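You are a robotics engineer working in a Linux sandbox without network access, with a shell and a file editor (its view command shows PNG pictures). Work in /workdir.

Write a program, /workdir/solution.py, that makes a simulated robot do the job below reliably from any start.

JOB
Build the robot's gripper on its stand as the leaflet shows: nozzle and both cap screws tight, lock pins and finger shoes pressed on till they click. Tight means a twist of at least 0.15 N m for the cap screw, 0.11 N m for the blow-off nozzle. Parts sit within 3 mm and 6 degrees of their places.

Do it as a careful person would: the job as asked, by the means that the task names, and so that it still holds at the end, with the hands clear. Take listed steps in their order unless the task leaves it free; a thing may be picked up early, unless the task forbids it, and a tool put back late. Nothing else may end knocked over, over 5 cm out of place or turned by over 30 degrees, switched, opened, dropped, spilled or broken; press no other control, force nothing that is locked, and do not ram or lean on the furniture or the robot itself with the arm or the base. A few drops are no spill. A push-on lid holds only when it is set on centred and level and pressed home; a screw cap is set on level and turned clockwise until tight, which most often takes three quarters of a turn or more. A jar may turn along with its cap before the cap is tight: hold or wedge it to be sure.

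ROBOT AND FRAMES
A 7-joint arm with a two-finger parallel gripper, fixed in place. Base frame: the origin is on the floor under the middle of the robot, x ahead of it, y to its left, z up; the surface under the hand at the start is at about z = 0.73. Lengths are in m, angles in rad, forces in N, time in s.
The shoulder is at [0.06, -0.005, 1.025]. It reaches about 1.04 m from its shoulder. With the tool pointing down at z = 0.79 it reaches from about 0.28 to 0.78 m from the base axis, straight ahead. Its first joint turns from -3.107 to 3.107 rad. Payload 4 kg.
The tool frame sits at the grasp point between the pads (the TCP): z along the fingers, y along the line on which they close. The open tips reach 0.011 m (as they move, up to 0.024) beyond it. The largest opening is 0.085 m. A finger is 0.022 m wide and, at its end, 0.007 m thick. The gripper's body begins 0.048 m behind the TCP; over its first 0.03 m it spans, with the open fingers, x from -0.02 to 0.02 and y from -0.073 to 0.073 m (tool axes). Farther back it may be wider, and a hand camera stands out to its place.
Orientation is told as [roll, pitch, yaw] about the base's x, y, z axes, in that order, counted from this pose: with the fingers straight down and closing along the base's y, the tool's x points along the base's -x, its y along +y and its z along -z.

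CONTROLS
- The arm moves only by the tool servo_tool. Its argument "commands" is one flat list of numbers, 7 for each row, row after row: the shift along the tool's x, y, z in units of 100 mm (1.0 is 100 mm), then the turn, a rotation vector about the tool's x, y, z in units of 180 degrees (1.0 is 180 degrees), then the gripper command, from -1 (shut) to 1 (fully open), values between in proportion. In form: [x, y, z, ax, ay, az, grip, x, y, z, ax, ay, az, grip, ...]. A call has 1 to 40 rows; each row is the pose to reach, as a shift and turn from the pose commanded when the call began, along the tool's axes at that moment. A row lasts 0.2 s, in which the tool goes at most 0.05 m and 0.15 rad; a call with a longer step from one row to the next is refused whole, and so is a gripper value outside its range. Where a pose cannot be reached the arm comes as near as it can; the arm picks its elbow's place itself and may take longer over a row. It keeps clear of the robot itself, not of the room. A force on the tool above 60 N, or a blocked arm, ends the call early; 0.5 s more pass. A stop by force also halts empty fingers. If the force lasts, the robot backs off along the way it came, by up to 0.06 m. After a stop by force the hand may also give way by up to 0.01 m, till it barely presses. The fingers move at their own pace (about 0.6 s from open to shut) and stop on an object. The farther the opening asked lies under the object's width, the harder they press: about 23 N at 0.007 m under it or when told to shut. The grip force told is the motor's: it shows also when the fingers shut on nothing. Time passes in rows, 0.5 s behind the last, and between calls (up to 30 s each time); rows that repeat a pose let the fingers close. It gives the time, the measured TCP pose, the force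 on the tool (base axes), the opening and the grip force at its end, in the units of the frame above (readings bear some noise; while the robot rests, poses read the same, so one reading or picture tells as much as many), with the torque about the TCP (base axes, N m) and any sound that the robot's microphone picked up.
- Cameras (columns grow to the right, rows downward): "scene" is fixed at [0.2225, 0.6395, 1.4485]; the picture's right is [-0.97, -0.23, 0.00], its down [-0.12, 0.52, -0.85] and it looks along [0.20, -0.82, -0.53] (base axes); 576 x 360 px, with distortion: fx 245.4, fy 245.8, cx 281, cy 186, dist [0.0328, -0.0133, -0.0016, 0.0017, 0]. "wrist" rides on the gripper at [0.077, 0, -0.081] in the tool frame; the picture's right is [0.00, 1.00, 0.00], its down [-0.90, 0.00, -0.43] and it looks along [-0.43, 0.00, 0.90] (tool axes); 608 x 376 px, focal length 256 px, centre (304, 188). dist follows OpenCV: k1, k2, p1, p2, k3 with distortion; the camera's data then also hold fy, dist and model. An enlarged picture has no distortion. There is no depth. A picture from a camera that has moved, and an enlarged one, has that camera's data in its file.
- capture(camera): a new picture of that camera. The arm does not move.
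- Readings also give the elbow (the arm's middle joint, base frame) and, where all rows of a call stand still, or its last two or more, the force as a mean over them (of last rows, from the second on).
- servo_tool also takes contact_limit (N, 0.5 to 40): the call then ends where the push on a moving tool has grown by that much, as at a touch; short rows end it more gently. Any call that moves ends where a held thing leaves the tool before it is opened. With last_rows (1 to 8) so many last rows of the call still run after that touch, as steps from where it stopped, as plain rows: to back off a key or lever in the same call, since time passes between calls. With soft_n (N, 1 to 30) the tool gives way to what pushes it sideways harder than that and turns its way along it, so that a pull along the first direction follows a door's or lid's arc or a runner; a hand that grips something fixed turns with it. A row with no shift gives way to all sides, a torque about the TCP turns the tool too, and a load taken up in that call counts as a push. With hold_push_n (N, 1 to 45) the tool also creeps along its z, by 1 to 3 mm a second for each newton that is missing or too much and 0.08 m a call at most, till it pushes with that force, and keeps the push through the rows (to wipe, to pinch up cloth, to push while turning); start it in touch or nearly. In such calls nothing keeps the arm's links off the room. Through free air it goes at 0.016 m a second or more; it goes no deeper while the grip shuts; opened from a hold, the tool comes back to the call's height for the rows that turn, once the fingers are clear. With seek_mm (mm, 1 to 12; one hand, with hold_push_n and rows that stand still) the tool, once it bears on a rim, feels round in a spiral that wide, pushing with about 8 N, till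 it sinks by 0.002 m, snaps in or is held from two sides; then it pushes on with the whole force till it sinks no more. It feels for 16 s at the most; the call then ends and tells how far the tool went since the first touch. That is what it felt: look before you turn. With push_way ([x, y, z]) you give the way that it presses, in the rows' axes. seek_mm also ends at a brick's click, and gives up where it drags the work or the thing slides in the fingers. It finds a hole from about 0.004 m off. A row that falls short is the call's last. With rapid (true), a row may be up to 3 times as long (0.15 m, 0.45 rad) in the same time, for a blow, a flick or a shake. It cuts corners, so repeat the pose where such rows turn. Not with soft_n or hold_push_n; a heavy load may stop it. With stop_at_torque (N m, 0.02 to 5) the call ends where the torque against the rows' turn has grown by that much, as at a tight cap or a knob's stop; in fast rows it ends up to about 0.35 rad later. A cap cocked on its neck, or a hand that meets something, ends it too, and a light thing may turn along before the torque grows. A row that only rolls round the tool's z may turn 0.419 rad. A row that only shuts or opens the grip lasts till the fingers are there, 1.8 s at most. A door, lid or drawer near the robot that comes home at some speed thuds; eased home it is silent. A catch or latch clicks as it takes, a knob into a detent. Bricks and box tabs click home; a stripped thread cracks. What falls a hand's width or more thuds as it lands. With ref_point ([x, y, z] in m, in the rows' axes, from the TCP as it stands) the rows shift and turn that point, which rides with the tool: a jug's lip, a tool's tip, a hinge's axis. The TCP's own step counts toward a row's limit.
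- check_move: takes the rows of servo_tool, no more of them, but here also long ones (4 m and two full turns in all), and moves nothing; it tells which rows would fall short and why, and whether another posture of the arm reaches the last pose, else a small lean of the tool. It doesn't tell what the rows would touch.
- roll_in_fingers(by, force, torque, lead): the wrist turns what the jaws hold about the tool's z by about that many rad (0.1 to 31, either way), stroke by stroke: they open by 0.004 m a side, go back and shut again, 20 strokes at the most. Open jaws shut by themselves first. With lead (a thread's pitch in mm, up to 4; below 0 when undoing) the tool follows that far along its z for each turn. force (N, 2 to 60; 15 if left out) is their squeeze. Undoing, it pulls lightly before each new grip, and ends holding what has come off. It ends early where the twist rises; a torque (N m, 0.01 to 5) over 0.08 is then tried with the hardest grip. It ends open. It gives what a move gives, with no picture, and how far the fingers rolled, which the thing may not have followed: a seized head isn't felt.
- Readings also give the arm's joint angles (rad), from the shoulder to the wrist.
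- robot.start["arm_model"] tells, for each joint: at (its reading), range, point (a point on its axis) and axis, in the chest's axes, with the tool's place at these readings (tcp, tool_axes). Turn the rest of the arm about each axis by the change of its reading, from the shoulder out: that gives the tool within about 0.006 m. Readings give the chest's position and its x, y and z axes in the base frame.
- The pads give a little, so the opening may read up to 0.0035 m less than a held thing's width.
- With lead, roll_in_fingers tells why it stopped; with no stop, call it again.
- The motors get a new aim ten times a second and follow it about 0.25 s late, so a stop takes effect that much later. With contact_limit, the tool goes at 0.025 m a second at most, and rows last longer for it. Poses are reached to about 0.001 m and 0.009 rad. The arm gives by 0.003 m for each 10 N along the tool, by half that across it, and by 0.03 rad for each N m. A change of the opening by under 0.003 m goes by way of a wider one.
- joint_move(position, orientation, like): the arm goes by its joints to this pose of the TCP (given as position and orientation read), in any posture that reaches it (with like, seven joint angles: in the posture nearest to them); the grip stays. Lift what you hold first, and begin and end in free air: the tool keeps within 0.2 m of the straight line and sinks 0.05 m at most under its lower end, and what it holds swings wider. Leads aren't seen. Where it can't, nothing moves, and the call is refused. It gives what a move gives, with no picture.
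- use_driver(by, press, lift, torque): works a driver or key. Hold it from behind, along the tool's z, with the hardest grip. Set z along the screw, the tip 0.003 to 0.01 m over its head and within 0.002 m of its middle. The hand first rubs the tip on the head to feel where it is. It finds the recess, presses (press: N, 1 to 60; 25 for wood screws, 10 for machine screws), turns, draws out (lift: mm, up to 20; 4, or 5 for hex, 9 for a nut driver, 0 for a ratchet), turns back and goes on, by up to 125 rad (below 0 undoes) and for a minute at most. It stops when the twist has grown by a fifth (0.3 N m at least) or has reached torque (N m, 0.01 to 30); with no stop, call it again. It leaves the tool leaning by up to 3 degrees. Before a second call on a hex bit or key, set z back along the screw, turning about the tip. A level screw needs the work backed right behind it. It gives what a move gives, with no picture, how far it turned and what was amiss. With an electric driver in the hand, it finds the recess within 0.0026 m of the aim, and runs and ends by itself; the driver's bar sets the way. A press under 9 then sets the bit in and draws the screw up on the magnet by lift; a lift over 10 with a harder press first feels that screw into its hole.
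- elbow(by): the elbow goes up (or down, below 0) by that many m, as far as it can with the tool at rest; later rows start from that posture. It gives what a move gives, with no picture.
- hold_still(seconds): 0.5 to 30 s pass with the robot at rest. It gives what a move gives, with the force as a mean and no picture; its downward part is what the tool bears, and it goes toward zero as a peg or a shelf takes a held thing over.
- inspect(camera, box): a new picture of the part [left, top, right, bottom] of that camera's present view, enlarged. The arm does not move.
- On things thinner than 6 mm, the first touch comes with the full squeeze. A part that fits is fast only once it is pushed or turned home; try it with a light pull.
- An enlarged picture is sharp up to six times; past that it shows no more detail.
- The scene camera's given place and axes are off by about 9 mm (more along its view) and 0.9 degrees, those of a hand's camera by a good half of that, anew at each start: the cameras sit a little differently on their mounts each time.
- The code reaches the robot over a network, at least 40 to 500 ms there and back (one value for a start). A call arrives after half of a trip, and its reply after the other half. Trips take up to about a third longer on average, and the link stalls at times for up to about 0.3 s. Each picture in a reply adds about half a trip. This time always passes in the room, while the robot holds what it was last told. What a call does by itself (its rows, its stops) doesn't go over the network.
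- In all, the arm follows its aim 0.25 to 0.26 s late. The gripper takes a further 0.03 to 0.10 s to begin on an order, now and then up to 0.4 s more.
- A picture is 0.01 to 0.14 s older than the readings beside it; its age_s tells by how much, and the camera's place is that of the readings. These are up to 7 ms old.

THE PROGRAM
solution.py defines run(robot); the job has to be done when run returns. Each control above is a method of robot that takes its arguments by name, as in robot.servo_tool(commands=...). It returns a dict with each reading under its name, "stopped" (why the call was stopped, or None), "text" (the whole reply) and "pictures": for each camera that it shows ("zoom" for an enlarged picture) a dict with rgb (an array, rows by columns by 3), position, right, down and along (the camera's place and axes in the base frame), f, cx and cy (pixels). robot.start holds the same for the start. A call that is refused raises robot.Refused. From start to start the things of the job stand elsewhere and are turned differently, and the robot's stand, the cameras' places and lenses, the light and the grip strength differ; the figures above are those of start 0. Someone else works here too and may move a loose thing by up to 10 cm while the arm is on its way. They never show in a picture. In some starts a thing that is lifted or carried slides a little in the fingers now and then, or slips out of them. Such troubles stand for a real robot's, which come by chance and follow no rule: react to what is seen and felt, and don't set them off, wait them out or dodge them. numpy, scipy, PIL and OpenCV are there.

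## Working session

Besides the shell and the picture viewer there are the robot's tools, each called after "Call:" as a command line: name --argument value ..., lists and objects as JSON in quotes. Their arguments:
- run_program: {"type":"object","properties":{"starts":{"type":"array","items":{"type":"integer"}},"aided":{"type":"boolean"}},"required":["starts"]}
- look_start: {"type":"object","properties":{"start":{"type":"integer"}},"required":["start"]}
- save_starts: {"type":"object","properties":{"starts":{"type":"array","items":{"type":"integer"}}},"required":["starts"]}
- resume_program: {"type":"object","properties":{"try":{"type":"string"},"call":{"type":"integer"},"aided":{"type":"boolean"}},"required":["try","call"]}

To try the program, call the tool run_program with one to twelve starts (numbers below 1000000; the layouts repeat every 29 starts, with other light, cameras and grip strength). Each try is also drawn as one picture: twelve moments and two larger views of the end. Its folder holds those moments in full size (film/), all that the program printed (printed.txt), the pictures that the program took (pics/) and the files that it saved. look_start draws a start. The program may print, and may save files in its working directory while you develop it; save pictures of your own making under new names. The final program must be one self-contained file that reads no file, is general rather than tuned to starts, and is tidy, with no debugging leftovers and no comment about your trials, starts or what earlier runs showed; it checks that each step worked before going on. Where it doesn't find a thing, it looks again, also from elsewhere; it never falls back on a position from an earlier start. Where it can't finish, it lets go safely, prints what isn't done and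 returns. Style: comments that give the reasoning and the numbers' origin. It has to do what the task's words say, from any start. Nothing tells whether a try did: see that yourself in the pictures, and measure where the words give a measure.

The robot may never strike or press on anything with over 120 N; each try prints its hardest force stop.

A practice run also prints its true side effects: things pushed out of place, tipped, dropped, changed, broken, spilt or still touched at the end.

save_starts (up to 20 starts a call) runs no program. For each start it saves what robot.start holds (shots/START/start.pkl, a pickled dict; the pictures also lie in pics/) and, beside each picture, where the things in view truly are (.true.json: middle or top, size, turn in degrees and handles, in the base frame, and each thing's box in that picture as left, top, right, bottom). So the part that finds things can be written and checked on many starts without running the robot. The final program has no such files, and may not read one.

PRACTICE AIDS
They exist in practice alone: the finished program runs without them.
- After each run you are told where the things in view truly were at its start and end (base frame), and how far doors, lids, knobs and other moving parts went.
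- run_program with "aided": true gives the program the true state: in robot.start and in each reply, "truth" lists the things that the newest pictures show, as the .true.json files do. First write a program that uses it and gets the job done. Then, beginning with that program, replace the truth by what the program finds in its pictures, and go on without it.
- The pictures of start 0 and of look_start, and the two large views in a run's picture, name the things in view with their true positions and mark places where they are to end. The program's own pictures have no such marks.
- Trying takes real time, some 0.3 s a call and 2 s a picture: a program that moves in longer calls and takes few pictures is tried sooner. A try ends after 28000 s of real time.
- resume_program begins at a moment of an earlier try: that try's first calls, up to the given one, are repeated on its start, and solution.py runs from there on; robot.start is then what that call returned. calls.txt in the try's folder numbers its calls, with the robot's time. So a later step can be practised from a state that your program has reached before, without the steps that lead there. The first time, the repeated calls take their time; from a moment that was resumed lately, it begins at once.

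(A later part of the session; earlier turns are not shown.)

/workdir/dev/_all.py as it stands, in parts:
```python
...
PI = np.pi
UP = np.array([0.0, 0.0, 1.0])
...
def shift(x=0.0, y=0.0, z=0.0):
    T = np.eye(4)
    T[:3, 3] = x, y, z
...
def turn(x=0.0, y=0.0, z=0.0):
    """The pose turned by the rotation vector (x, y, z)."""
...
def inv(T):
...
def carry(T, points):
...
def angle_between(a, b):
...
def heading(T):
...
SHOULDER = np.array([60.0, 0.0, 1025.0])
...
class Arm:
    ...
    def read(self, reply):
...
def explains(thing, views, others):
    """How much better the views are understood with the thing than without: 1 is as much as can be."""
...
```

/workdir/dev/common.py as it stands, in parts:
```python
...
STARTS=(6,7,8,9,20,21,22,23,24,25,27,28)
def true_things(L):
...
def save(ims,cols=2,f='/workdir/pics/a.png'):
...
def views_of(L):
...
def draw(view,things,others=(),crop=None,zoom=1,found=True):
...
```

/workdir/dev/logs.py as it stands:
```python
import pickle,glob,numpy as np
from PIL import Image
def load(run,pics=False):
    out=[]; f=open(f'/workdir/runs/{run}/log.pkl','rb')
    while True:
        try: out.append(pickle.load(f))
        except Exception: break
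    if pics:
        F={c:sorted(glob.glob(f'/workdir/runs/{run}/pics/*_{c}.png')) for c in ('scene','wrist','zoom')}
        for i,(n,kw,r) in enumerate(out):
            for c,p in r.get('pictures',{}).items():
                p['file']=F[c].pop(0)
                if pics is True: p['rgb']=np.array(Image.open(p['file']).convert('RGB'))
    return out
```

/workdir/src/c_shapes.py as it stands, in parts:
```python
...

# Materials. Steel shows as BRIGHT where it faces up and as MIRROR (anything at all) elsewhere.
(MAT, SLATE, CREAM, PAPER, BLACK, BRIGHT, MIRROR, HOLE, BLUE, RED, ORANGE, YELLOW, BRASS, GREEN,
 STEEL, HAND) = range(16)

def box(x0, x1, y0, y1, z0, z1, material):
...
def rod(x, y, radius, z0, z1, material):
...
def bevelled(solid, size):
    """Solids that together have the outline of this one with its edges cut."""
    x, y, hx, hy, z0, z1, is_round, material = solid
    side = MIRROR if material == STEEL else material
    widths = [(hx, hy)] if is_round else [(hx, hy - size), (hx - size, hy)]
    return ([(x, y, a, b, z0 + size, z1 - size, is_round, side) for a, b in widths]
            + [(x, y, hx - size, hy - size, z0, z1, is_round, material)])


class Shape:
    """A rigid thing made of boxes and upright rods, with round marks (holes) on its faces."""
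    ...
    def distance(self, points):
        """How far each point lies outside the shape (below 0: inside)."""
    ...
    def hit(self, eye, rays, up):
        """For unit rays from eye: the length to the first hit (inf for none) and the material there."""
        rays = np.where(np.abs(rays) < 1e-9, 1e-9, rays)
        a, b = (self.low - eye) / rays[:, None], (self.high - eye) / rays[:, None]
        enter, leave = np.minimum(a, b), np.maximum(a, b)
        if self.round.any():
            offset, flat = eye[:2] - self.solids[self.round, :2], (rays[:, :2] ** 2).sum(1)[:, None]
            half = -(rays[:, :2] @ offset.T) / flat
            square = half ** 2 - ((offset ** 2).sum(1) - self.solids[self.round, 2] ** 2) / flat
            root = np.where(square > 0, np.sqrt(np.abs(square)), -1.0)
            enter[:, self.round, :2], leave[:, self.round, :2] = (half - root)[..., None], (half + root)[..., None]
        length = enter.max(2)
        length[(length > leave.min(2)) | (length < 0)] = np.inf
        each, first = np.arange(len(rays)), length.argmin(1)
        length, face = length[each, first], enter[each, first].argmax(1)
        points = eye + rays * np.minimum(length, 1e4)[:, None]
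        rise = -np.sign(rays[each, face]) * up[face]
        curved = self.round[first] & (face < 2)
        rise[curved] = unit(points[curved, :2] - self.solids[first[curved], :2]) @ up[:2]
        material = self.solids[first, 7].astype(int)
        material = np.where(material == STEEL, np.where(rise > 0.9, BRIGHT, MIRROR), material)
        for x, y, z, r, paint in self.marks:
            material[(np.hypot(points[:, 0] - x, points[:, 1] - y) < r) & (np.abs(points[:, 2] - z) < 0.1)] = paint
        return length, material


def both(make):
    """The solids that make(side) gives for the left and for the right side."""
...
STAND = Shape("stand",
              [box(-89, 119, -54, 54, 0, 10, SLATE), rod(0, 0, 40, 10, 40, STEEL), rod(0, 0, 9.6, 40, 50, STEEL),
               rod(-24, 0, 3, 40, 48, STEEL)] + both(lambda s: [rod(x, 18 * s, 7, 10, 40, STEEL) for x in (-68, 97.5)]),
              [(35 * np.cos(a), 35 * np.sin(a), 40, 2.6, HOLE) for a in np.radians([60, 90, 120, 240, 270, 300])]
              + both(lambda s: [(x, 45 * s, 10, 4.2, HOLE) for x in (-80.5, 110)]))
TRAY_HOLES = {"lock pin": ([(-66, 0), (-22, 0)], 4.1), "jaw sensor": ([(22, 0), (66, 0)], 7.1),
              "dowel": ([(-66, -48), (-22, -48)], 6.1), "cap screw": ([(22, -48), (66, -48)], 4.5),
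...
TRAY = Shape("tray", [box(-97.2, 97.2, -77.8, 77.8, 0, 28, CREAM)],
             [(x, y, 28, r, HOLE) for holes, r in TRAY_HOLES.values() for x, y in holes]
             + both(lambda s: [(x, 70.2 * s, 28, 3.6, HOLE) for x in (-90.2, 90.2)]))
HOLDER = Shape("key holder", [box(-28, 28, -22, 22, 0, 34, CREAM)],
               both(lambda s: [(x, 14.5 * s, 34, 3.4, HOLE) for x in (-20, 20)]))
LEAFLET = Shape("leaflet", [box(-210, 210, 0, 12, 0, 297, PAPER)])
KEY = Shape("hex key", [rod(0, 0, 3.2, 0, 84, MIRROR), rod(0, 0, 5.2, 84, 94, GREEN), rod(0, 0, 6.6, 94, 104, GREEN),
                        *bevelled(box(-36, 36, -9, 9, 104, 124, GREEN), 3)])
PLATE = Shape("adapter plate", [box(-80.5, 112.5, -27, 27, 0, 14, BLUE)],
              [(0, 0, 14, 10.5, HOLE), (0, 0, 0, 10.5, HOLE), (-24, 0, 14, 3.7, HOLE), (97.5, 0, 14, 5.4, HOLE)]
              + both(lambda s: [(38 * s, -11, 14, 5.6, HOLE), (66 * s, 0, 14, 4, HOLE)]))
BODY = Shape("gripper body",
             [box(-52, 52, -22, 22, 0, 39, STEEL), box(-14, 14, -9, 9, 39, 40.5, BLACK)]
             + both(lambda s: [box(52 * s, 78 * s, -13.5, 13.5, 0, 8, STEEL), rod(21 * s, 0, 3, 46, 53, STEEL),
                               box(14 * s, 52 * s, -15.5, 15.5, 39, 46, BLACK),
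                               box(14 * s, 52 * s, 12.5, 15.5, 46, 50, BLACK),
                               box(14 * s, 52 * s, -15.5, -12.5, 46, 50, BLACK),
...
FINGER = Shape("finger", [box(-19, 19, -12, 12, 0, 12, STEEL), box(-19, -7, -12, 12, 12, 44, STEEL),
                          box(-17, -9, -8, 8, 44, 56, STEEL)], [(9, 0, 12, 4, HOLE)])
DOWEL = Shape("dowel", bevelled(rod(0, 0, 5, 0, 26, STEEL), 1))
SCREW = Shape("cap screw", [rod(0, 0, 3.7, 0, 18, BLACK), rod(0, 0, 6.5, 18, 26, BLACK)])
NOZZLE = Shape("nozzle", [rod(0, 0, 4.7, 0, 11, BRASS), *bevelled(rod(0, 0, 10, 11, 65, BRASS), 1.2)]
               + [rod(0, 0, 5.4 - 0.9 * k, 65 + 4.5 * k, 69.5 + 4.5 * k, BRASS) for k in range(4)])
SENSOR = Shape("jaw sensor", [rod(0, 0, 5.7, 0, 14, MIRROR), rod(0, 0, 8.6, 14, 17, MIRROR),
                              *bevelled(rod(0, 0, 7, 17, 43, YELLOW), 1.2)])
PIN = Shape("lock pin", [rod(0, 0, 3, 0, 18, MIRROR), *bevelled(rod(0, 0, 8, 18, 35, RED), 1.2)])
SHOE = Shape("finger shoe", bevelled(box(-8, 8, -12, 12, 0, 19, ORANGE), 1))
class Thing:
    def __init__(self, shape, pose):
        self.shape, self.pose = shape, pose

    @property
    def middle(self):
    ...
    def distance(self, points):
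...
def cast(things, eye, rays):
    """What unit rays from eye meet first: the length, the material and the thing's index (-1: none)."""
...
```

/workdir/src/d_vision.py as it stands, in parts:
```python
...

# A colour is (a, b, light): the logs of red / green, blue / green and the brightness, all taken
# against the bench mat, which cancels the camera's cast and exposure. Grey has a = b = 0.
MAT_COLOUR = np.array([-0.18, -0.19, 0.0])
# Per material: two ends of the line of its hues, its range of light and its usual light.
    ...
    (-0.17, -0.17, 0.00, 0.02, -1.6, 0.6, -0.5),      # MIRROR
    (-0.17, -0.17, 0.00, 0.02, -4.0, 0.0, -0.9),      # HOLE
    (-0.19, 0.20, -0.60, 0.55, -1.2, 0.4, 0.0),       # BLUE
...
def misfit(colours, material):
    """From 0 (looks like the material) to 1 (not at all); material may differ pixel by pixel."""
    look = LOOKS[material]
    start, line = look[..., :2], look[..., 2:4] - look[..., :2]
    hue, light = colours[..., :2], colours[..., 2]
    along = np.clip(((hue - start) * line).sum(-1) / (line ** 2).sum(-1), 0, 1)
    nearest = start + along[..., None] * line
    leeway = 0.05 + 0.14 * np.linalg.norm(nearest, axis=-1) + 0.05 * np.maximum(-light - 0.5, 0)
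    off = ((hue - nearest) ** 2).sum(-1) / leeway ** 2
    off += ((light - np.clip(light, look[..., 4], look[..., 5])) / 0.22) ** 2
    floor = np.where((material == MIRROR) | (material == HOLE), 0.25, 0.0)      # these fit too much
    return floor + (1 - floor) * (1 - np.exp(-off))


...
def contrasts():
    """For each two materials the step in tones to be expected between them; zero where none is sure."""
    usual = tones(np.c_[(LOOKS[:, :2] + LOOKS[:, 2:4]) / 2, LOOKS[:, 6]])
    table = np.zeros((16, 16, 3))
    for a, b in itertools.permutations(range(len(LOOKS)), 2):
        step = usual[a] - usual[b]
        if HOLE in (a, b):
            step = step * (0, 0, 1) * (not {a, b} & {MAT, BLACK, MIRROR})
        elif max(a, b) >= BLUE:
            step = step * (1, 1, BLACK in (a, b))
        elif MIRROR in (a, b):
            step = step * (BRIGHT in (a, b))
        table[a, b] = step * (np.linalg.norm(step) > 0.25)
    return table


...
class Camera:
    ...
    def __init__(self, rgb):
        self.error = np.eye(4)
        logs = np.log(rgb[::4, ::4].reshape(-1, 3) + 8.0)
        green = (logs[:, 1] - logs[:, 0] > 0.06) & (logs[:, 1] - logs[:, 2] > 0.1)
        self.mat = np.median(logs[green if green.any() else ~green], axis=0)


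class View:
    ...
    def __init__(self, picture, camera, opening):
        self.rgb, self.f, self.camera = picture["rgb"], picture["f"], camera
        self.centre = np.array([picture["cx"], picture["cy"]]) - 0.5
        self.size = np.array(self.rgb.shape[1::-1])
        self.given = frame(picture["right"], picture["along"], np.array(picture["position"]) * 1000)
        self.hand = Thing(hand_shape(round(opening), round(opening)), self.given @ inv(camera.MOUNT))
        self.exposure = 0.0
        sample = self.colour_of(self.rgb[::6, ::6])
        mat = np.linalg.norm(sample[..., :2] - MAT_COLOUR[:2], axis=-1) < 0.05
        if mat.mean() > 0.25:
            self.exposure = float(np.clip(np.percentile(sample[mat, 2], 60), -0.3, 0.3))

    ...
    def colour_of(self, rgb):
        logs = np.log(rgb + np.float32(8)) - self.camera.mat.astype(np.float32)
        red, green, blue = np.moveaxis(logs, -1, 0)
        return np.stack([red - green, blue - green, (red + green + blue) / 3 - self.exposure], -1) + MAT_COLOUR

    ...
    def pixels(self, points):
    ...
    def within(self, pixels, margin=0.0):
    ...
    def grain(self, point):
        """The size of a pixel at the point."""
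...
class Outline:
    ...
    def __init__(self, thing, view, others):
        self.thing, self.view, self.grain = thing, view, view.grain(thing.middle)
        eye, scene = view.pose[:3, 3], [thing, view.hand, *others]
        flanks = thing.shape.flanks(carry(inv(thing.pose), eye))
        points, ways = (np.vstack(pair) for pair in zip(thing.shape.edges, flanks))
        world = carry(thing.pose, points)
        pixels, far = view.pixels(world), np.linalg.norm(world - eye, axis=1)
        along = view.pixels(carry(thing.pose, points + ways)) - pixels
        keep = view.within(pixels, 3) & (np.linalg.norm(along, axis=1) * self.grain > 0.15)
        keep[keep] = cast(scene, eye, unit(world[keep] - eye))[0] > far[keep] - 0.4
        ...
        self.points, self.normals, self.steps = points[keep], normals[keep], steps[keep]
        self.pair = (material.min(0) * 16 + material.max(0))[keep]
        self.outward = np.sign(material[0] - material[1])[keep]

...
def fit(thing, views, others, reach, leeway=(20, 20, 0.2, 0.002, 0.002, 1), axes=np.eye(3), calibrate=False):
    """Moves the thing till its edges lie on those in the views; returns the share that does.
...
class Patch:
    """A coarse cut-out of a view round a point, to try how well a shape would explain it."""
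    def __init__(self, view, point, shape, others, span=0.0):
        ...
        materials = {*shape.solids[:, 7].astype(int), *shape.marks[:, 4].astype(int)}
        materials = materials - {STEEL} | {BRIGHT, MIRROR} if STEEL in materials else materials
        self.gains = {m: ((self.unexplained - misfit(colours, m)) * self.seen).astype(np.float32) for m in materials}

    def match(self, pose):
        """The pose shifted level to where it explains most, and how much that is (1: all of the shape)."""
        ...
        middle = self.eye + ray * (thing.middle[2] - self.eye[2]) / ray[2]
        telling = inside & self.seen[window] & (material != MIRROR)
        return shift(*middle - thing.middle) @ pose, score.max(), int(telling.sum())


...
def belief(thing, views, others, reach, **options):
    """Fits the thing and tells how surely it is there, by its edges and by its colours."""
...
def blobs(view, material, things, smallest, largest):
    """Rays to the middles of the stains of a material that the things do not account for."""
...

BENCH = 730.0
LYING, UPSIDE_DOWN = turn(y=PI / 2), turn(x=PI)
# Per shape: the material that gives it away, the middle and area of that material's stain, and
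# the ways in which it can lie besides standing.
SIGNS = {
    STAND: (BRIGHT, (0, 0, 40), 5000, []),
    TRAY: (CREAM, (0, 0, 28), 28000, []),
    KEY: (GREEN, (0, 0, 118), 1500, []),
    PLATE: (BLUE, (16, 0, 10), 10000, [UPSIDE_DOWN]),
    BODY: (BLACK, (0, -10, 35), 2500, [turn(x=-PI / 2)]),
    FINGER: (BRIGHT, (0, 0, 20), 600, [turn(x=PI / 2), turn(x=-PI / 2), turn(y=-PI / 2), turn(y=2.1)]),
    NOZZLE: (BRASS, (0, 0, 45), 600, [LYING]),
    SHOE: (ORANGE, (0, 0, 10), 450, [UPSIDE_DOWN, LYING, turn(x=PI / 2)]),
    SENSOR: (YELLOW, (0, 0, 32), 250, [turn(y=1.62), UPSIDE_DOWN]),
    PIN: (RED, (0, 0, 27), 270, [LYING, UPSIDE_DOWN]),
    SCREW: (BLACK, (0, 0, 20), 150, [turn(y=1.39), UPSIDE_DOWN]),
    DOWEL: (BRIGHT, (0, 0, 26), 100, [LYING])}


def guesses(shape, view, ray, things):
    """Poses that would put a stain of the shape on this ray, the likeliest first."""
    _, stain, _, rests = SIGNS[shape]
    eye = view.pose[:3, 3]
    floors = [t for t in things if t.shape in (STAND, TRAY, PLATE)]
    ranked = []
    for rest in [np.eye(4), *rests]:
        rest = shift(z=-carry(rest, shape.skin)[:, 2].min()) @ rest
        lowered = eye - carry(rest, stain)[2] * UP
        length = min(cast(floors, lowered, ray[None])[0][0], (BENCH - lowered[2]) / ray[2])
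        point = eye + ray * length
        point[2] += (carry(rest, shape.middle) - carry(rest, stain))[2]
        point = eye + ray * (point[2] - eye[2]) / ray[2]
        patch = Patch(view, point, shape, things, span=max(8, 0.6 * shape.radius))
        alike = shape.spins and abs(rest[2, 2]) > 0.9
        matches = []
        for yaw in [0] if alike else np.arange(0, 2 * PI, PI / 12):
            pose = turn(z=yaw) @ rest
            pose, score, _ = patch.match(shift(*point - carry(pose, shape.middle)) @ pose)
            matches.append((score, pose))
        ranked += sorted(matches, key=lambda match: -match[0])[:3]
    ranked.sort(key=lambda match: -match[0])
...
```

View /workdir/pics/a.png

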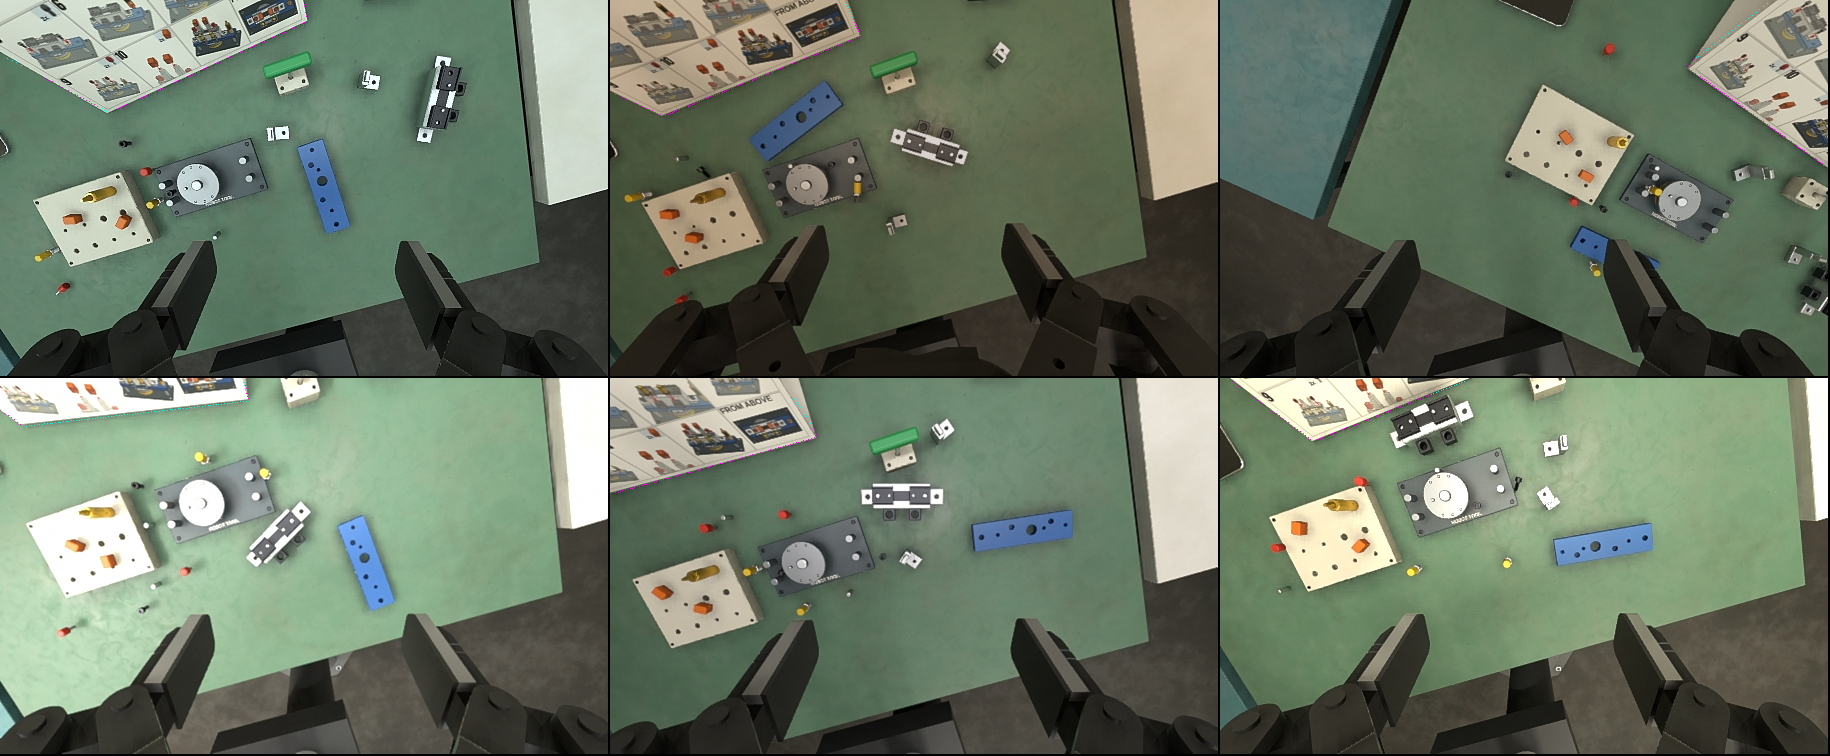

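```bash
cd /workdir; python3 - <<'E'
s=open('src/c_shapes.py').read()
s=s.replace('''# Materials. Steel shows as BRIGHT where it faces up and as MIRROR (anything at all) elsewhere.
(MAT, SLATE, CREAM, PAPER, BLACK, BRIGHT, MIRROR, HOLE, BLUE, RED, ORANGE, YELLOW, BRASS, GREEN,
 STEEL, HAND) = range(16)''','''# Materials. Steel shows as BRIGHT where it faces up, as DIM where it is curved, and else as
# MIRROR, which may look like anything round it.
(MAT, SLATE, CREAM, PAPER, BLACK, BRIGHT, MIRROR, DIM, HOLE, BLUE, RED, ORANGE, YELLOW, BRASS, GREEN,
 STEEL, HAND) = range(17)''')
s=s.replace('''    side = MIRROR if material == STEEL else material
''','').replace('is_round, side)','is_round, material)')
s=s.replace('np.where(rise > 0.9, BRIGHT, MIRROR), material)','np.where(rise > 0.9, BRIGHT, np.where(curved, DIM, MIRROR)), material)')
s=s.replace('bevelled(rod(0, 0, 5, 0, 26, STEEL), 1))','bevelled(rod(0, 0, 5, 0, 26, STEEL), 1), [(0, 0, z, 5, DIM) for z in (1, 25)])')
s=s.replace('rod(0, 0, 3, 0, 18, MIRROR)','rod(0, 0, 3, 0, 18, STEEL)').replace('rod(0, 0, 3.2, 0, 84, MIRROR)','rod(0, 0, 3.2, 0, 84, STEEL)')
open('src/c_shapes.py','w').write(s)
s=open('src/d_vision.py').read()
s=s.replace('''    (-0.17, -0.17, 0.00, 0.02, -4.0, 0.0, -0.9),      # HOLE''','''    (-0.17, -0.17, 0.00, 0.02, -1.6, 0.3, -0.45),     # DIM
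    (-0.17, -0.17, 0.00, 0.02, -4.0, 0.0, -0.9),      # HOLE''')
s=s.replace('np.where((material == MIRROR) | (material == HOLE), 0.25, 0.0)','np.where((material >= MIRROR) & (material <= HOLE), 0.25, 0.0)')
s=s.replace('''    table = np.zeros((16, 16, 3))''','''    table = np.zeros((HAND + 1, HAND + 1, 3))''')
s=s.replace('{MAT, BLACK, MIRROR})','{MAT, BLACK, MIRROR, DIM})')
s=s.replace('''            step = step * (BRIGHT in (a, b))
''','''            step = step * (BRIGHT in (a, b))
        elif DIM in (a, b):
            step = step * (0, 0, 1) * (not {a, b} & {SLATE, BLACK})
''')
s=s.replace('material.min(0) * 16 +','material.min(0) * HAND +')
s=s.replace('| {BRIGHT, MIRROR} if','| {BRIGHT, MIRROR, DIM} if')
s=s.replace('& (material != MIRROR)','& (material != MIRROR) & (material != DIM)')
a=s.index('BENCH = 730.0')
s=s[:a]+'''BENCH = 730.0
SURE, LIKELY = 0.5, 0.2         # beliefs: true finds mostly score over 0.6, look-alikes under 0.3
LYING, UPSIDE_DOWN = turn(y=PI / 2), turn(x=PI)
# Per shape: the material that gives it away, the middle and area of that material's stain, and
# the ways in which it can lie besides standing.
SIGNS = {
    STAND: (BRIGHT, (0, 0, 40), 5000, []),
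    TRAY: (CREAM, (0, 0, 28), 28000, []),
    HOLDER: (CREAM, (0, 0, 30), 2400, []),
    KEY: (GREEN, (0, 0, 116), 1500, []),
    PLATE: (BLUE, (16, 0, 10), 10000, []),
    BODY: (BLACK, (0, -10, 35), 2500, [turn(x=-PI / 2)]),
    FINGER: (BRIGHT, (0, 0, 20), 600, [turn(x=PI / 2), turn(x=-PI / 2), turn(y=-PI / 2), turn(y=2.1)]),
    NOZZLE: (BRASS, (0, 0, 45), 600, [LYING]),
    SHOE: (ORANGE, (0, 0, 10), 450, [LYING, turn(x=PI / 2)]),
    SENSOR: (YELLOW, (0, 0, 32), 250, [turn(y=1.62), UPSIDE_DOWN]),
    PIN: (RED, (0, 0, 27), 270, [LYING, UPSIDE_DOWN]),
    SCREW: (BLACK, (0, 0, 20), 150, [turn(y=1.39), UPSIDE_DOWN]),
    DOWEL: (BRIGHT, (0, 0, 25), 100, [LYING])}


def at_rest(shape, rest):
    """The pose of the shape, turned like this, on a surface at height 0."""
    return shift(z=-carry(rest, shape.skin)[:, 2].min()) @ rest


def guesses(shape, view, ray, things):
    """Poses that would put a stain of the shape on this ray, the likeliest first."""
    _, stain, _, rests = SIGNS[shape]
    eye = view.pose[:3, 3]
    floors = [t for t in things if t.shape in (STAND, TRAY, PLATE, HOLDER)]
    ranked = []
    for rest in [at_rest(shape, rest) for rest in (np.eye(4), *rests)]:
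        lowered = eye - carry(rest, stain)[2] * UP
        length = min(cast(floors, lowered, ray[None])[0][0], (BENCH - lowered[2]) / ray[2])
        height = (eye + ray * length + carry(rest, shape.middle) - carry(rest, stain))[2]
        point = eye + ray * (height - eye[2]) / ray[2]
        patch = Patch(view, point, shape, things, span=max(8, 0.6 * shape.radius))
        matches = []
        for yaw in [0] if shape.spins and abs(rest[2, 2]) > 0.9 else np.arange(0, 2 * PI, PI / 12):
            pose = turn(z=yaw) @ rest
            matches.append(patch.match(shift(*point - carry(pose, shape.middle)) @ pose)[:2])
        ranked += sorted(matches, key=lambda match: -match[1])[:3 if len(matches) > 1 and not rests else 2]
    ranked.sort(key=lambda match: -match[1])
    return [pose for pose, score in ranked[:5] if score > 0.5 * ranked[0][1] > 0]


def best_views(thing, views, count=4):
    return sorted((v for v in views if v.within(v.pixels(thing.middle), 8)), key=lambda v: v.grain(thing.middle))[:count]


def search(shape, views, things, wanted, allowed=lambda point: True):
    """Likely things of this shape that the views show besides the known ones, the surest first."""
    material, _, area, _ = SIGNS[shape]
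    seeds = [(cut, -min(size, area) * ray[2] ** 2, view, ray) for view in views
             for ray, size, cut in blobs(view, material, things, area / 5, area * 5)]
    found, tried = [], []
    for _, _, view, ray in sorted(seeds, key=lambda seed: seed[:2]):
        sure = [thing for thing in found if thing.belief > SURE]
        if len(sure) >= wanted or len(tried) >= 24:
            break
        eye = view.pose[:3, 3]
        spot = eye + ray * (BENCH + shape.middle[2] - eye[2]) / ray[2]
        if (not allowed(spot) or sum(np.linalg.norm(spot - old) < shape.radius for old in tried) > 1
                or any(np.linalg.norm(np.cross(t.middle - eye, ray)) < 0.8 * shape.radius for t in sure)):
            continue
        tried.append(spot)
        for pose in guesses(shape, view, ray, things + sure):
            thing = Thing(shape, pose)
            thing.belief = belief(thing, best_views(thing, views), things + sure, 3 + shape.radius / 8,
                                  leeway=(20, 20, 4, 0.002, 0.002, 1)) * (1.0 if thing.upright else 0.85)
            rivals = [f for f in found if np.linalg.norm(f.middle - thing.middle) < 0.9 * shape.radius]
            if thing.belief > max([LIKELY] + [rival.belief for rival in rivals]):
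                found = [f for f in found if f not in rivals] + [thing]
    return sorted(found, key=lambda f: -f.belief)


def find_leaflet(views, stand, things):
    """The leaflet, which leans back by 27 degrees somewhere behind the stand; views[0] is a wide one."""
    leaflet = Thing(LEAFLET, stand.pose @ shift(y=200) @ turn(x=-0.468))
    for span in (200, 60):
        patch, middle = Patch(views[0], leaflet.middle, LEAFLET, things, span), leaflet.middle
        leaflet.pose = max((patch.match(shift(*middle) @ turn(z=yaw) @ shift(*-middle) @ leaflet.pose)
                            for yaw in np.linspace(-1, 1, 9) * span / 500), key=lambda match: match[1])[0]
    leaflet.belief = fit(leaflet, views, things, 25, leeway=(40, 40, 0.2, 0.002, 0.002, 1))
    return leaflet
'''
open('src/d_vision.py','w').write(s)
s=open('src/c_shapes.py').read()
s=s.replace('''        self.shape, self.pose = shape, pose

''','''        self.shape, self.pose, self.belief = shape, pose, 1.0

    @property
    def upright(self):
        return self.pose[2, 2] > 0.95

''')
open('src/c_shapes.py','w').write(s)
E
cat > dev/v3.py <<'E'
from common import *
import time,pickle
CAL=pickle.load(open('/workdir/dev/cal.pkl','rb'))
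for s in [int(a) for a in sys.argv[1:]] or STARTS:
    L=load(f'016_start{s}',True); TH=true_things(L); cam,V=views_of(L); t0=time.time()
    cam.error=CAL[s]; K=[Thing(STAND,TH[0].pose)]; fit(K[0],V[1:7],[],4,(20,20,5,.002,.002,1)); off=K[0].middle-TH[0].middle
    lf=find_leaflet(V,K[0],K); g=[t for t in TH if t.shape is LEAFLET][0]; print(s,f'leaflet {lf.belief:.2f}',(inv(g.pose)@lf.pose)[:3,3].round(),end=''); K.append(lf)
    for shape,n in ((TRAY,1),(KEY,1),(HOLDER,1),(PLATE,1),(BODY,1),(NOZZLE,1),(SHOE,2),(SENSOR,2),(PIN,2),(FINGER,2),(SCREW,2),(DOWEL,2)):
        f=search(shape,V,K,n,lambda p:np.linalg.norm((p-SHOULDER)[:2])<900); o=''
        for i,t in enumerate(f[:n+1]):
            b=t.belief; g=min((g for g in TH if g.shape is shape),key=lambda g:np.linalg.norm(g.centre-t.middle)); d=t.middle-g.centre-off
            tl=np.degrees(angle_between(t.pose[:3,2],UP)); dy=0 if shape.spins else np.degrees(heading(inv(g.pose)@t.pose)); dy=(dy+90)%180-90 if shape in (SHOE,KEY,HOLDER) else dy
            bad=np.linalg.norm(d)>4 or abs(tl-g.tilt)>12 or abs(dy)>5
            if i<n and not bad: o+=f' {b*100:.0f}'
            else: o+=f" [{'WRONG' if i<n else 'extra'} {b:.2f} {d.round()} tilt {tl:.0f}/{g.tilt} dy {dy:.0f}]"
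        K+=[t for t in f[:n] if t.belief>0.3]; print(f" {shape.name.split()[-1]}{o}{' MISSING' if len(f)<n else ''}",end='')
    print(f' ({time.time()-t0:.0f}s)',flush=True)
E
cd dev; export OMP_NUM_THREADS=1; python3 v3.py 6 7 8 9 20 21 > /tmp/a.txt & python3 v3.py 22 23 24 25 27 28 > /tmp/b.txt; wait; cat /tmp/a.txt /tmp/b.txt
```

```text
6 leaflet 0.70 [-1. -1. -0.] tray 73 key 83 holder 81 plate 85 body 73 nozzle 90 shoe 76 75 sensor 80 76 pin 62 54 finger 85 84 screw 71 69 dowel 48 MISSING (38s)
7 leaflet 0.77 [ 1. -1. -0.] tray 66 key 68 holder 68 plate 68 body 64 nozzle 92 shoe 79 76 sensor 69 37 pin 65 56 finger 83 64 screw 83 MISSING dowel 29 MISSING (57s)
8 leaflet 0.78 [0. 1. 0.] tray 56 key 72 holder 72 plate 81 body 59 nozzle 88 shoe 78 72 sensor 84 68 pin 88 54 finger 85 77 screw 74 68 dowel 54 52 (32s)
9 leaflet 0.59 [-1.  1.  0.] tray 55 key 75 holder 77 plate 66 body 73 nozzle 89 shoe 79 71 sensor 74 65 pin 48 46 finger 88 83 screw 71 61 dowel 70 MISSING (37s)
20 leaflet 0.51 [-45.  -1.  -1.] tray 60 key 86 holder 75 plate 73 body 63 nozzle 76 shoe 72 61 sensor 70 63 pin 56 [WRONG 0.39 [-7. -6.  8.] tilt 90/0 dy 0] finger 70 61 screw 65 63 dowel 67 MISSING (38s)
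21 leaflet 0.66 [-1.  0.  0.] tray 57 key 82 holder 82 plate 85 body 70 nozzle 91 shoe 73 68 sensor 73 58 pin 69 [WRONG 0.41 [ 1. 10.  7.] tilt 90/0 dy 0] finger 72 MISSING screw 52 48 dowel 85 52 (43s)
22 leaflet 0.78 [-1.  1.  1.] tray 66 key 80 holder 85 plate 84 body 71 nozzle 88 shoe 81 79 sensor 71 51 pin 77 66 finger 90 88 screw 84 69 dowel 70 55 (32s)
23 leaflet 0.46 [ 0. -0. -0.] tray 54 key 77 holder 70 plate 66 body 60 nozzle [WRONG 0.57 [ 3. -0. 11.] tilt 0/0 dy 0] shoe 60 58 sensor 55 54 pin 53 53 finger 87 69 screw 52 MISSING dowel 49 48 (44s)
24 leaflet 0.74 [-2.  1.  0.] tray 54 key 72 holder 83 plate 81 body 81 nozzle 80 shoe 72 63 sensor 69 67 pin 72 64 finger 78 72 screw 71 65 dowel 58 48 [extra 0.41 [ -41. -120.   -6.] tilt 90/0 dy 0] (39s)
25 leaflet 0.75 [-1. -1. -0.] tray 67 key 80 holder 66 plate 86 body 81 nozzle 95 shoe 83 78 sensor 79 74 pin 85 51 finger 82 80 screw 70 68 dowel 66 MISSING (38s)
27 leaflet 0.72 [-0.  0. -0.] tray 64 key 78 holder 78 plate 76 body 63 nozzle [WRONG 0.62 [2. 0. 6.] tilt 0/0 dy 0] shoe 75 74 sensor [WRONG 0.61 [1. 0. 4.] tilt 0/0 dy 0] 46 pin 89 82 finger 84 74 screw 81 51 dowel 65 60 (36s)
28 leaflet 0.75 [ 2. -0.  0.] tray 67 key 59 holder 79 plate 83 body 67 nozzle 95 shoe 81 79 sensor 50 46 pin 62 61 finger 78 64 screw 91 52 dowel 34 MISSING (40s)
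```

```bash
cd /workdir; cat > dev/v5.py <<'E'
from common import *
import pickle
CAL=pickle.load(open('/workdir/dev/cal.pkl','rb')); ims=[]
for a in sys.argv[1:]:
    n,s=a.split(':'); shape=globals()[n]; s=int(s)
    L=load(f'016_start{s}',True); TH=true_things(L); cam,V=views_of(L); cam.error=CAL[s]
    for t in TH:
        if t.tilt<5 and t.shape is not LEAFLET: fit(t,best_views(t,V[1:]),[k for k in TH if k is not t],4,(20,20,2,.002,.002,1))
    for t in TH:
        if t.shape is shape:
            K=[k for k in TH if k is not t]; vs=best_views(t,V)
            e=fit(t,vs,K,2,leeway=(20,20,4,.002,.002,1)); x=explains(t,vs,K)
            m,_,area,_=SIGNS[shape]; n=[]; G=[]
            for v in vs:
                B=[(r,a) for r,a,c in blobs(v,m,K,area/5,area*5) if np.linalg.norm(np.cross(t.middle-v.pose[:3,3],r))<shape.radius]
                n.append([round(a) for r,a in B])
                if B: G.append([(round(np.linalg.norm(Thing(shape,p).middle-t.centre)),round(p[2,2])) for p in guesses(shape,v,B[0][0],K)])
            print(a,f'tilt {t.tilt} edges {e:.2f} explains {x:.2f}',n,G)
            ims+=[draw(v,[t] if t.tilt<5 else [],K,crop=(t.middle,60),zoom=max(1,round(v.grain(t.middle)*45/shape.radius))) for v in vs]
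            while len(ims)%4: ims.append(ims[0]*0)
save(ims,12)
E
cd dev; OMP_NUM_THREADS=1 python3 v5.py DOWEL:6 DOWEL:7 DOWEL:9 DOWEL:25 DOWEL:28 SCREW:7 SCREW:23 FINGER:21 PIN:20 PIN:21 NOZZLE:23
```

```text
DOWEL:6 tilt 0 edges 0.67 explains 0.03 [[86], [66], [], [53]] [[], [(16, 0), (16, 0), (2, 1)], []]
DOWEL:6 tilt 0 edges 0.64 explains 0.31 [[87], [], [101], [95]] [[(2, 1)], [(2, 1)], [(1, 1)]]
DOWEL:7 tilt 0 edges 0.45 explains 0.22 [[], [114], [42], [108]] [[(1, 1)], [], [(1, 1)]]
DOWEL:7 tilt 0 edges 0.69 explains 0.30 [[26], [94], [92, 22, 27], [27]] [[], [(0, 1)], [], []]
DOWEL:9 tilt 0 edges 0.68 explains 0.64 [[126], [340]] [[(2, 1)], [(3, 1)]]
DOWEL:9 tilt 0 edges 0.52 explains -0.49 [[129], [135], [133], [126]] [[], [], [(1, 1)], []]
DOWEL:25 tilt 0 edges 0.70 explains 0.39 [[109], [113], [248]] [[(1, 1)], [(2, 1)], []]
DOWEL:25 tilt 0 edges 0.71 explains 0.03 [[83], [87], [84], [107]] [[], [(1, 1)], [], [(1, 1)]]
DOWEL:28 tilt 0 edges 0.63 explains 0.22 [[], []] []
DOWEL:28 tilt 0 edges 0.53 explains 0.28 [[], [82], [], []] [[(1, 1)]]
SCREW:7 tilt 79 edges 0.15 explains -0.19 [[174], [208], []] [[(2, 0), (2, 0)], [(3, 0), (2, 0), (9, -1), (9, 1)]]
SCREW:7 tilt 0 edges 0.71 explains 0.36 [[71, 60], [319], [310], [180]] [[(2, 1), (3, -1), (13, 0), (13, 0)], [(2, 1), (3, -1), (10, 0), (10, 0)], [(10, 0), (9, 0), (3, 1), (3, -1)], [(2, 1), (1, -1), (9, 0), (9, 0)]]
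SCREW:23 tilt 0 edges 0.51 explains 0.07 [[172], [47, 63], [166], []] [[(3, -1), (3, 1)], [(2, 1)], [(5, -1), (2, 1)]]
SCREW:23 tilt 0 edges 0.31 explains 0.42 [[264], [211], [221, 30], [155]] [[(2, 1), (9, -1), (15, 0), (17, 0)], [(5, -1), (2, 1)], [(2, 1), (16, 0), (16, 0), (7, -1)], [(3, -1), (0, 1)]]
FINGER:21 tilt 0 edges 0.72 explains 0.73 [[1033], [830], [1226], [718, 405]] [[(1, 1), (1, 1)], [(1, 1), (1, 1)], [(1, 1), (2, 1), (11, 0), (12, 0)], [(2, 1), (1, 1), (10, 0), (10, 0)]]
FINGER:21 tilt 0 edges 0.86 explains 0.71 [[131, 800], [372, 790]] [[(1, 1), (1, 1), (23, -1), (23, -1), (15, 0)], [(2, 1), (2, 1), (11, 0), (10, 0), (20, -1)]]
PIN:20 tilt 0 edges 0.62 explains 0.68 [[486], [390], [640]] [[(1, 1), (19, 0), (19, 0), (7, -1)], [(2, 1), (15, 0), (12, 0), (2, -1)], [(3, 1), (19, 0), (19, 0), (9, -1)]]
PIN:20 tilt 0 edges 0.62 explains 0.70 [[440], [421], [396], [431]] [[(2, 1), (16, 0), (15, 0), (4, -1)], [(1, 1), (18, 0), (18, 0), (6, -1)], [(1, 1), (12, 0), (13, 0), (2, -1)], [(2, 1), (18, 0), (18, 0), (8, -1)]]
PIN:21 tilt 0 edges 0.69 explains 0.57 [[385], [790]] [[(1, 1), (15, 0), (12, 0), (3, -1)], [(2, 1), (29, 0), (28, 0), (18, -1)]]
PIN:21 tilt 0 edges 0.16 explains 0.69 [[489], [399], [379], [499]] [[(1, 1), (9, 0), (19, 0), (7, -1)], [(1, 1), (14, 0), (12, 0), (3, -1)], [(18, 0), (18, 0), (1, 1), (7, -1)], [(21, 0), (21, 0), (2, 1), (9, -1)]]
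NOZZLE:23 tilt 0 edges 0.41 explains 0.62 [[781], [824], [782], [2672]] [[(35, 0), (12, 1), (28, 0)], [(11, 1), (37, 0), (29, 0)], [(11, 1)], [(31, 0), (26, 0), (14, 1)]]
```

View /workdir/pics/a.png

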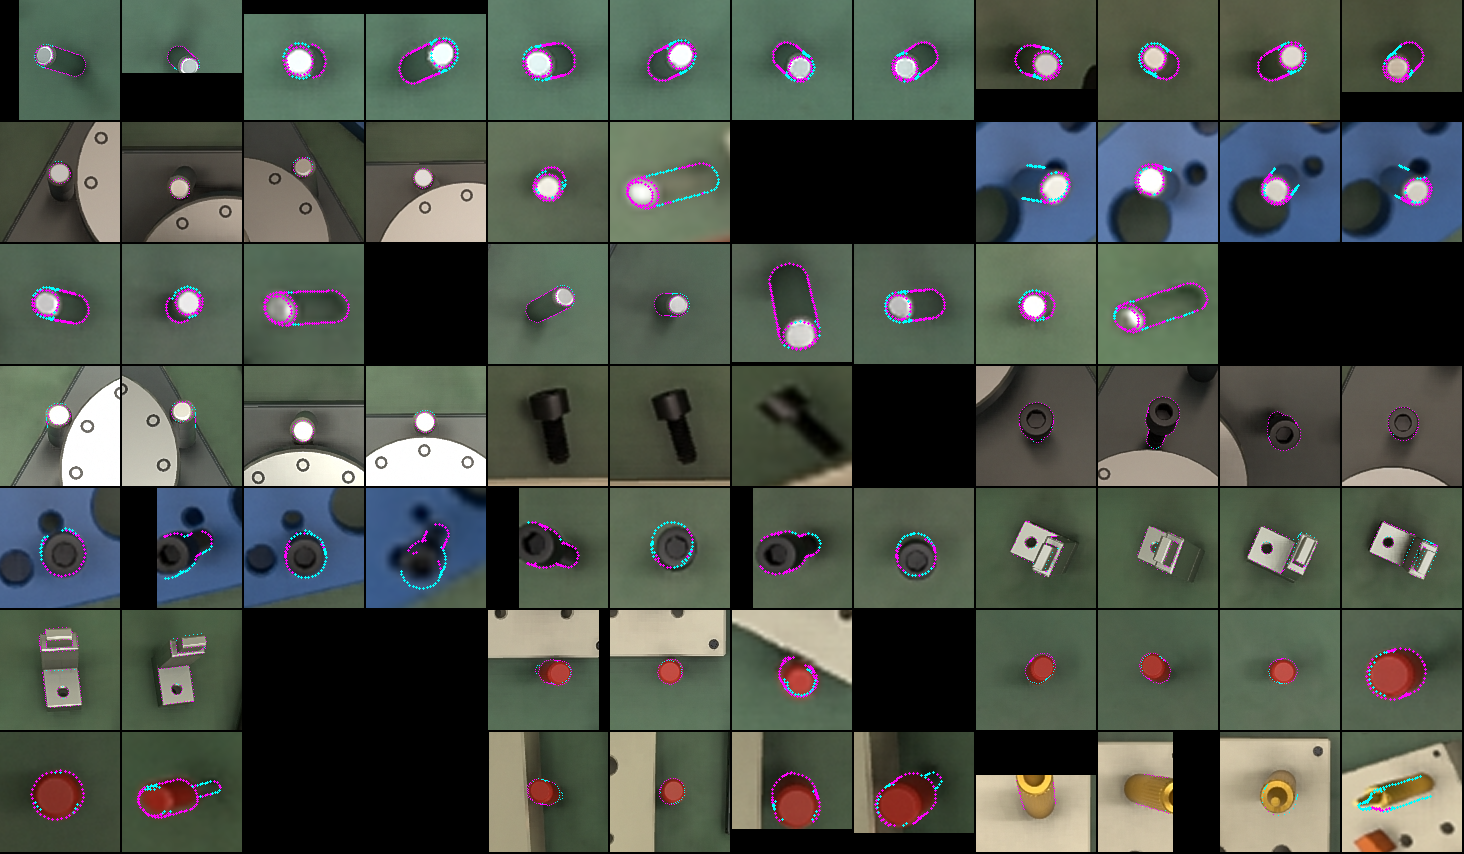

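```bash
cd /workdir; python3 - <<'E'
s=open('src/c_shapes.py').read()
a=s.index('TRAY_HOLES = '); b=s.index('HOLDER = ')
s=s[:a]+'''# The tray's holes for each kind of part: their places, their radius and how deep the part sinks in.
TRAY_HOLES = {"lock pin": ([(-66, 0), (-22, 0)], 4.1, 18), "jaw sensor": ([(22, 0), (66, 0)], 7.1, 14),
              "dowel": ([(-66, -48), (-22, -48)], 6.1, 10), "cap screw": ([(22, -48), (66, -48)], 4.5, 18),
              "nozzle": ([(66, 48)], 5.5, 11)}
TRAY = Shape("tray", [box(-97.2, 97.2, -77.8, 77.8, 0, 28, CREAM)],
             [(x, y, 28, r, HOLE) for holes, r, _ in TRAY_HOLES.values() for x, y in holes]
             + both(lambda s: [(x, 70.2 * s, 28, 3.6, HOLE) for x in (-90.2, 90.2)]))
'''+s[b:]
open('src/c_shapes.py','w').write(s)
s=open('src/d_vision.py').read()
s=s.replace('''# A colour is (a, b, light): the logs of red / green, blue / green and the brightness, all taken
# against the bench mat, which cancels the camera's cast and exposure. Grey has a = b = 0.
MAT_COLOUR = np.array([-0.18, -0.19, 0.0])''','''# A colour is (a, b, light): the logs of red / green, blue / green and the brightness. Pictures are
# first scaled till the bench mat has its usual RGB, which cancels the camera's cast and exposure.
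# Then grey has a = b = 0 and the mat has light = 0.
MAT_RGB = np.array([92, 112, 91], np.float32)''')
s=s.replace('''        logs = np.log(rgb[::4, ::4].reshape(-1, 3) + 8.0)
        green = (logs[:, 1] - logs[:, 0] > 0.06) & (logs[:, 1] - logs[:, 2] > 0.1)
        self.mat = np.median(logs[green if green.any() else ~green], axis=0)''','''        pixels = rgb[::4, ::4].reshape(-1, 3).astype(np.float32)
        green = (pixels[:, 1] > 1.07 * pixels[:, 0]) & (pixels[:, 1] > 1.11 * pixels[:, 2])
        self.gain = MAT_RGB / np.median(pixels[green if green.any() else ~green], axis=0)''')
s=s.replace('''        mat = np.linalg.norm(sample[..., :2] - MAT_COLOUR[:2], axis=-1) < 0.05''','''        mat = np.linalg.norm(sample[..., :2] - self.colour_of(MAT_RGB / camera.gain)[:2], axis=-1) < 0.05''')
s=s.replace('''        logs = np.log(rgb + np.float32(8)) - self.camera.mat.astype(np.float32)
        red, green, blue = np.moveaxis(logs, -1, 0)
        return np.stack([red - green, blue - green, (red + green + blue) / 3 - self.exposure], -1) + MAT_COLOUR''','''        red, green, blue = np.moveaxis(np.log(rgb * self.camera.gain + 8), -1, 0)      # 8 calms the grain in black
        light = (red + green + blue) / 3 - np.log(MAT_RGB + 8).mean() - self.exposure
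        return np.stack([red - green, blue - green, light], -1)''')
s=s.replace('''        self.gains = {m: ((self.unexplained - misfit(colours, m)) * self.seen).astype(np.float32) for m in materials}''',
'''        self.gains = {m: np.maximum(self.unexplained - misfit(colours, m), 0 if m in (MIRROR, DIM) else -1) * self.seen
                      for m in materials}''')
a=s.index('def guesses'); b=s.index('def best_views')
s=s[:a]+'''def guesses(shape, view, ray, things):
    """Poses that would put a stain of the shape on this ray, the likeliest first."""
    _, stain, _, rests = SIGNS[shape]
    eye, starts = view.pose[:3, 3], []
    for rest in [at_rest(shape, rest) for rest in (np.eye(4), *rests)]:
        lowered, heights = eye - carry(rest, stain)[2] * UP, [BENCH]
        for floor in (t for t in things if t.shape in (STAND, TRAY, PLATE, HOLDER)):
            length = cast([floor], lowered, ray[None])[0][0]
            heights += [lowered[2] + ray[2] * length] if np.isfinite(length) else []
            if floor.shape is TRAY and shape.name in TRAY_HOLES and rest[2, 2] > 0.9:
                if floor.distance(eye + ray[None] * (BENCH + 28 - lowered[2]) / ray[2])[0] < 25:
                    heights.append(BENCH + 28 - TRAY_HOLES[shape.name][2])
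        starts += [shift(z=height) @ rest for height in heights]
    ranked = []
    for start in starts:
        point = eye + ray * (carry(start, shape.middle)[2] - eye[2]) / ray[2]
        patch = Patch(view, point, shape, things, span=max(8, 0.6 * shape.radius))
        yaws = [0] if shape.spins and abs(start[2, 2]) > 0.9 else np.arange(0, 2 * PI, PI / 12)
        poses = [turn(z=yaw) @ start for yaw in yaws]
        matches = [patch.match(shift(*point - carry(pose, shape.middle)) @ pose)[:2] for pose in poses]
        ranked += sorted(matches, key=lambda match: -match[1])[:2 if rests else 4]
    best = max(score for _, score in ranked)
    ranked.sort(key=lambda match: -match[1] * (1.5 if match[0][2, 2] > 0.9 else 1))
    return [pose for pose, score in ranked[:6] if score > 0.45 * best > 0]


'''+s[b:]
open('src/d_vision.py','w').write(s)
E
cd dev; sed -i 's/<900/<1000/' v3.py; export OMP_NUM_THREADS=1; python3 v3.py 6 7 8 9 20 21 > /tmp/a.txt & python3 v3.py 22 23 24 25 27 28 > /tmp/b.txt; wait; cat /tmp/a.txt /tmp/b.txt
```

```text
6 leaflet 0.70 [-1. -1. -0.] tray 73 key 83 holder 80 plate 85 body 73 nozzle 90 shoe 76 75 sensor 80 57 pin 87 61 finger 85 84 screw 69 [WRONG 0.54 [ 1. -0. -5.] tilt 0/0 dy 0] dowel 63 58 (33s)
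7 leaflet 0.77 [ 1. -1. -0.] tray 66 key 68 holder 68 plate 68 body 64 nozzle 93 shoe 79 76 sensor 63 37 pin 54 [WRONG 0.44 [ 1. 10.  5.] tilt 90/0 dy 0] [extra 0.34 [ 382. -790.   -9.] tilt 0/0 dy 0] finger 83 80 screw 76 MISSING dowel 68 56 (81s)
8 leaflet 0.78 [0. 1. 0.] tray 56 key 72 holder 72 plate 81 body 59 nozzle 87 shoe 78 72 sensor 84 60 pin 88 55 finger 85 77 screw 69 66 dowel 58 51 (35s)
9 leaflet 0.59 [-1.  1.  0.] tray 55 key 75 holder 77 [extra 0.39 [ 104. -193.    6.] tilt 0/0 dy -14] plate 65 body 73 nozzle 88 shoe 79 71 sensor 75 65 pin 49 44 finger 88 83 screw 73 62 dowel 70 [WRONG 0.57 [101.  -9. -19.] tilt 90/0 dy 0] (41s)
20 leaflet 0.51 [-45.  -1.  -1.] tray 60 key 86 holder 76 [extra 0.33 [ -63. -210.    5.] tilt 0/0 dy -14] plate 73 body 63 nozzle 74 shoe 72 61 sensor 69 54 pin 58 [WRONG 0.42 [-3. -9.  8.] tilt 90/0 dy 0] [extra 0.30 [-404. -582.   -2.] tilt 90/0 dy 0] finger 69 62 screw 70 64 dowel 79 [WRONG 0.32 [   8. -465.  -17.] tilt 90/0 dy 0] (54s)
21 leaflet 0.66 [-1.  0.  0.] tray 56 key 83 holder 82 plate 85 body 70 nozzle 91 shoe 72 68 sensor 57 55 pin 58 [WRONG 0.41 [ 1. 10.  7.] tilt 90/0 dy 0] finger 86 72 screw 51 45 dowel 86 51 [extra 0.28 [-56. -46. -15.] tilt 90/0 dy 0] (54s)
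22 leaflet 0.78 [-1.  1.  1.] tray 66 key 80 holder 85 plate 84 body 71 nozzle 89 shoe 81 79 sensor 65 51 pin 79 65 finger 90 88 screw 84 70 dowel 64 55 (30s)
23 leaflet 0.46 [ 0. -0. -0.] tray 54 key 77 holder 70 plate 66 body 61 nozzle [WRONG 0.58 [ 3. -0. 11.] tilt 0/0 dy 0] shoe 60 58 sensor 86 56 pin 53 53 finger 87 69 screw 48 MISSING dowel 51 51 (49s)
24 leaflet 0.74 [-2.  1.  0.] tray 54 key 71 holder 83 plate 82 body 81 nozzle 80 shoe 72 64 sensor 82 71 pin 74 68 finger 78 72 screw 72 61 dowel 57 48 [extra 0.43 [ -42. -120.   -6.] tilt 90/0 dy 0] (56s)
25 leaflet 0.75 [-1. -1. -0.] tray 67 key 80 holder 66 plate 87 body 81 nozzle 93 shoe 83 78 sensor 80 69 pin 86 55 finger 82 80 screw 68 58 dowel 71 63 (33s)
27 leaflet 0.72 [-0.  0. -0.] tray 64 key 78 holder 77 plate 76 body 63 nozzle [WRONG 0.71 [-0. -0. -6.] tilt 0/0 dy 0] shoe 76 74 sensor [WRONG 0.62 [1. 0. 4.] tilt 0/0 dy 0] 46 pin 89 79 finger 84 74 screw 80 52 dowel 70 60 (44s)
28 leaflet 0.75 [ 2. -0.  0.] tray 67 key 58 holder 79 plate 83 body 67 nozzle 95 shoe 81 80 sensor 49 45 pin 77 55 finger 78 77 screw 87 54 dowel 52 MISSING (63s)
```

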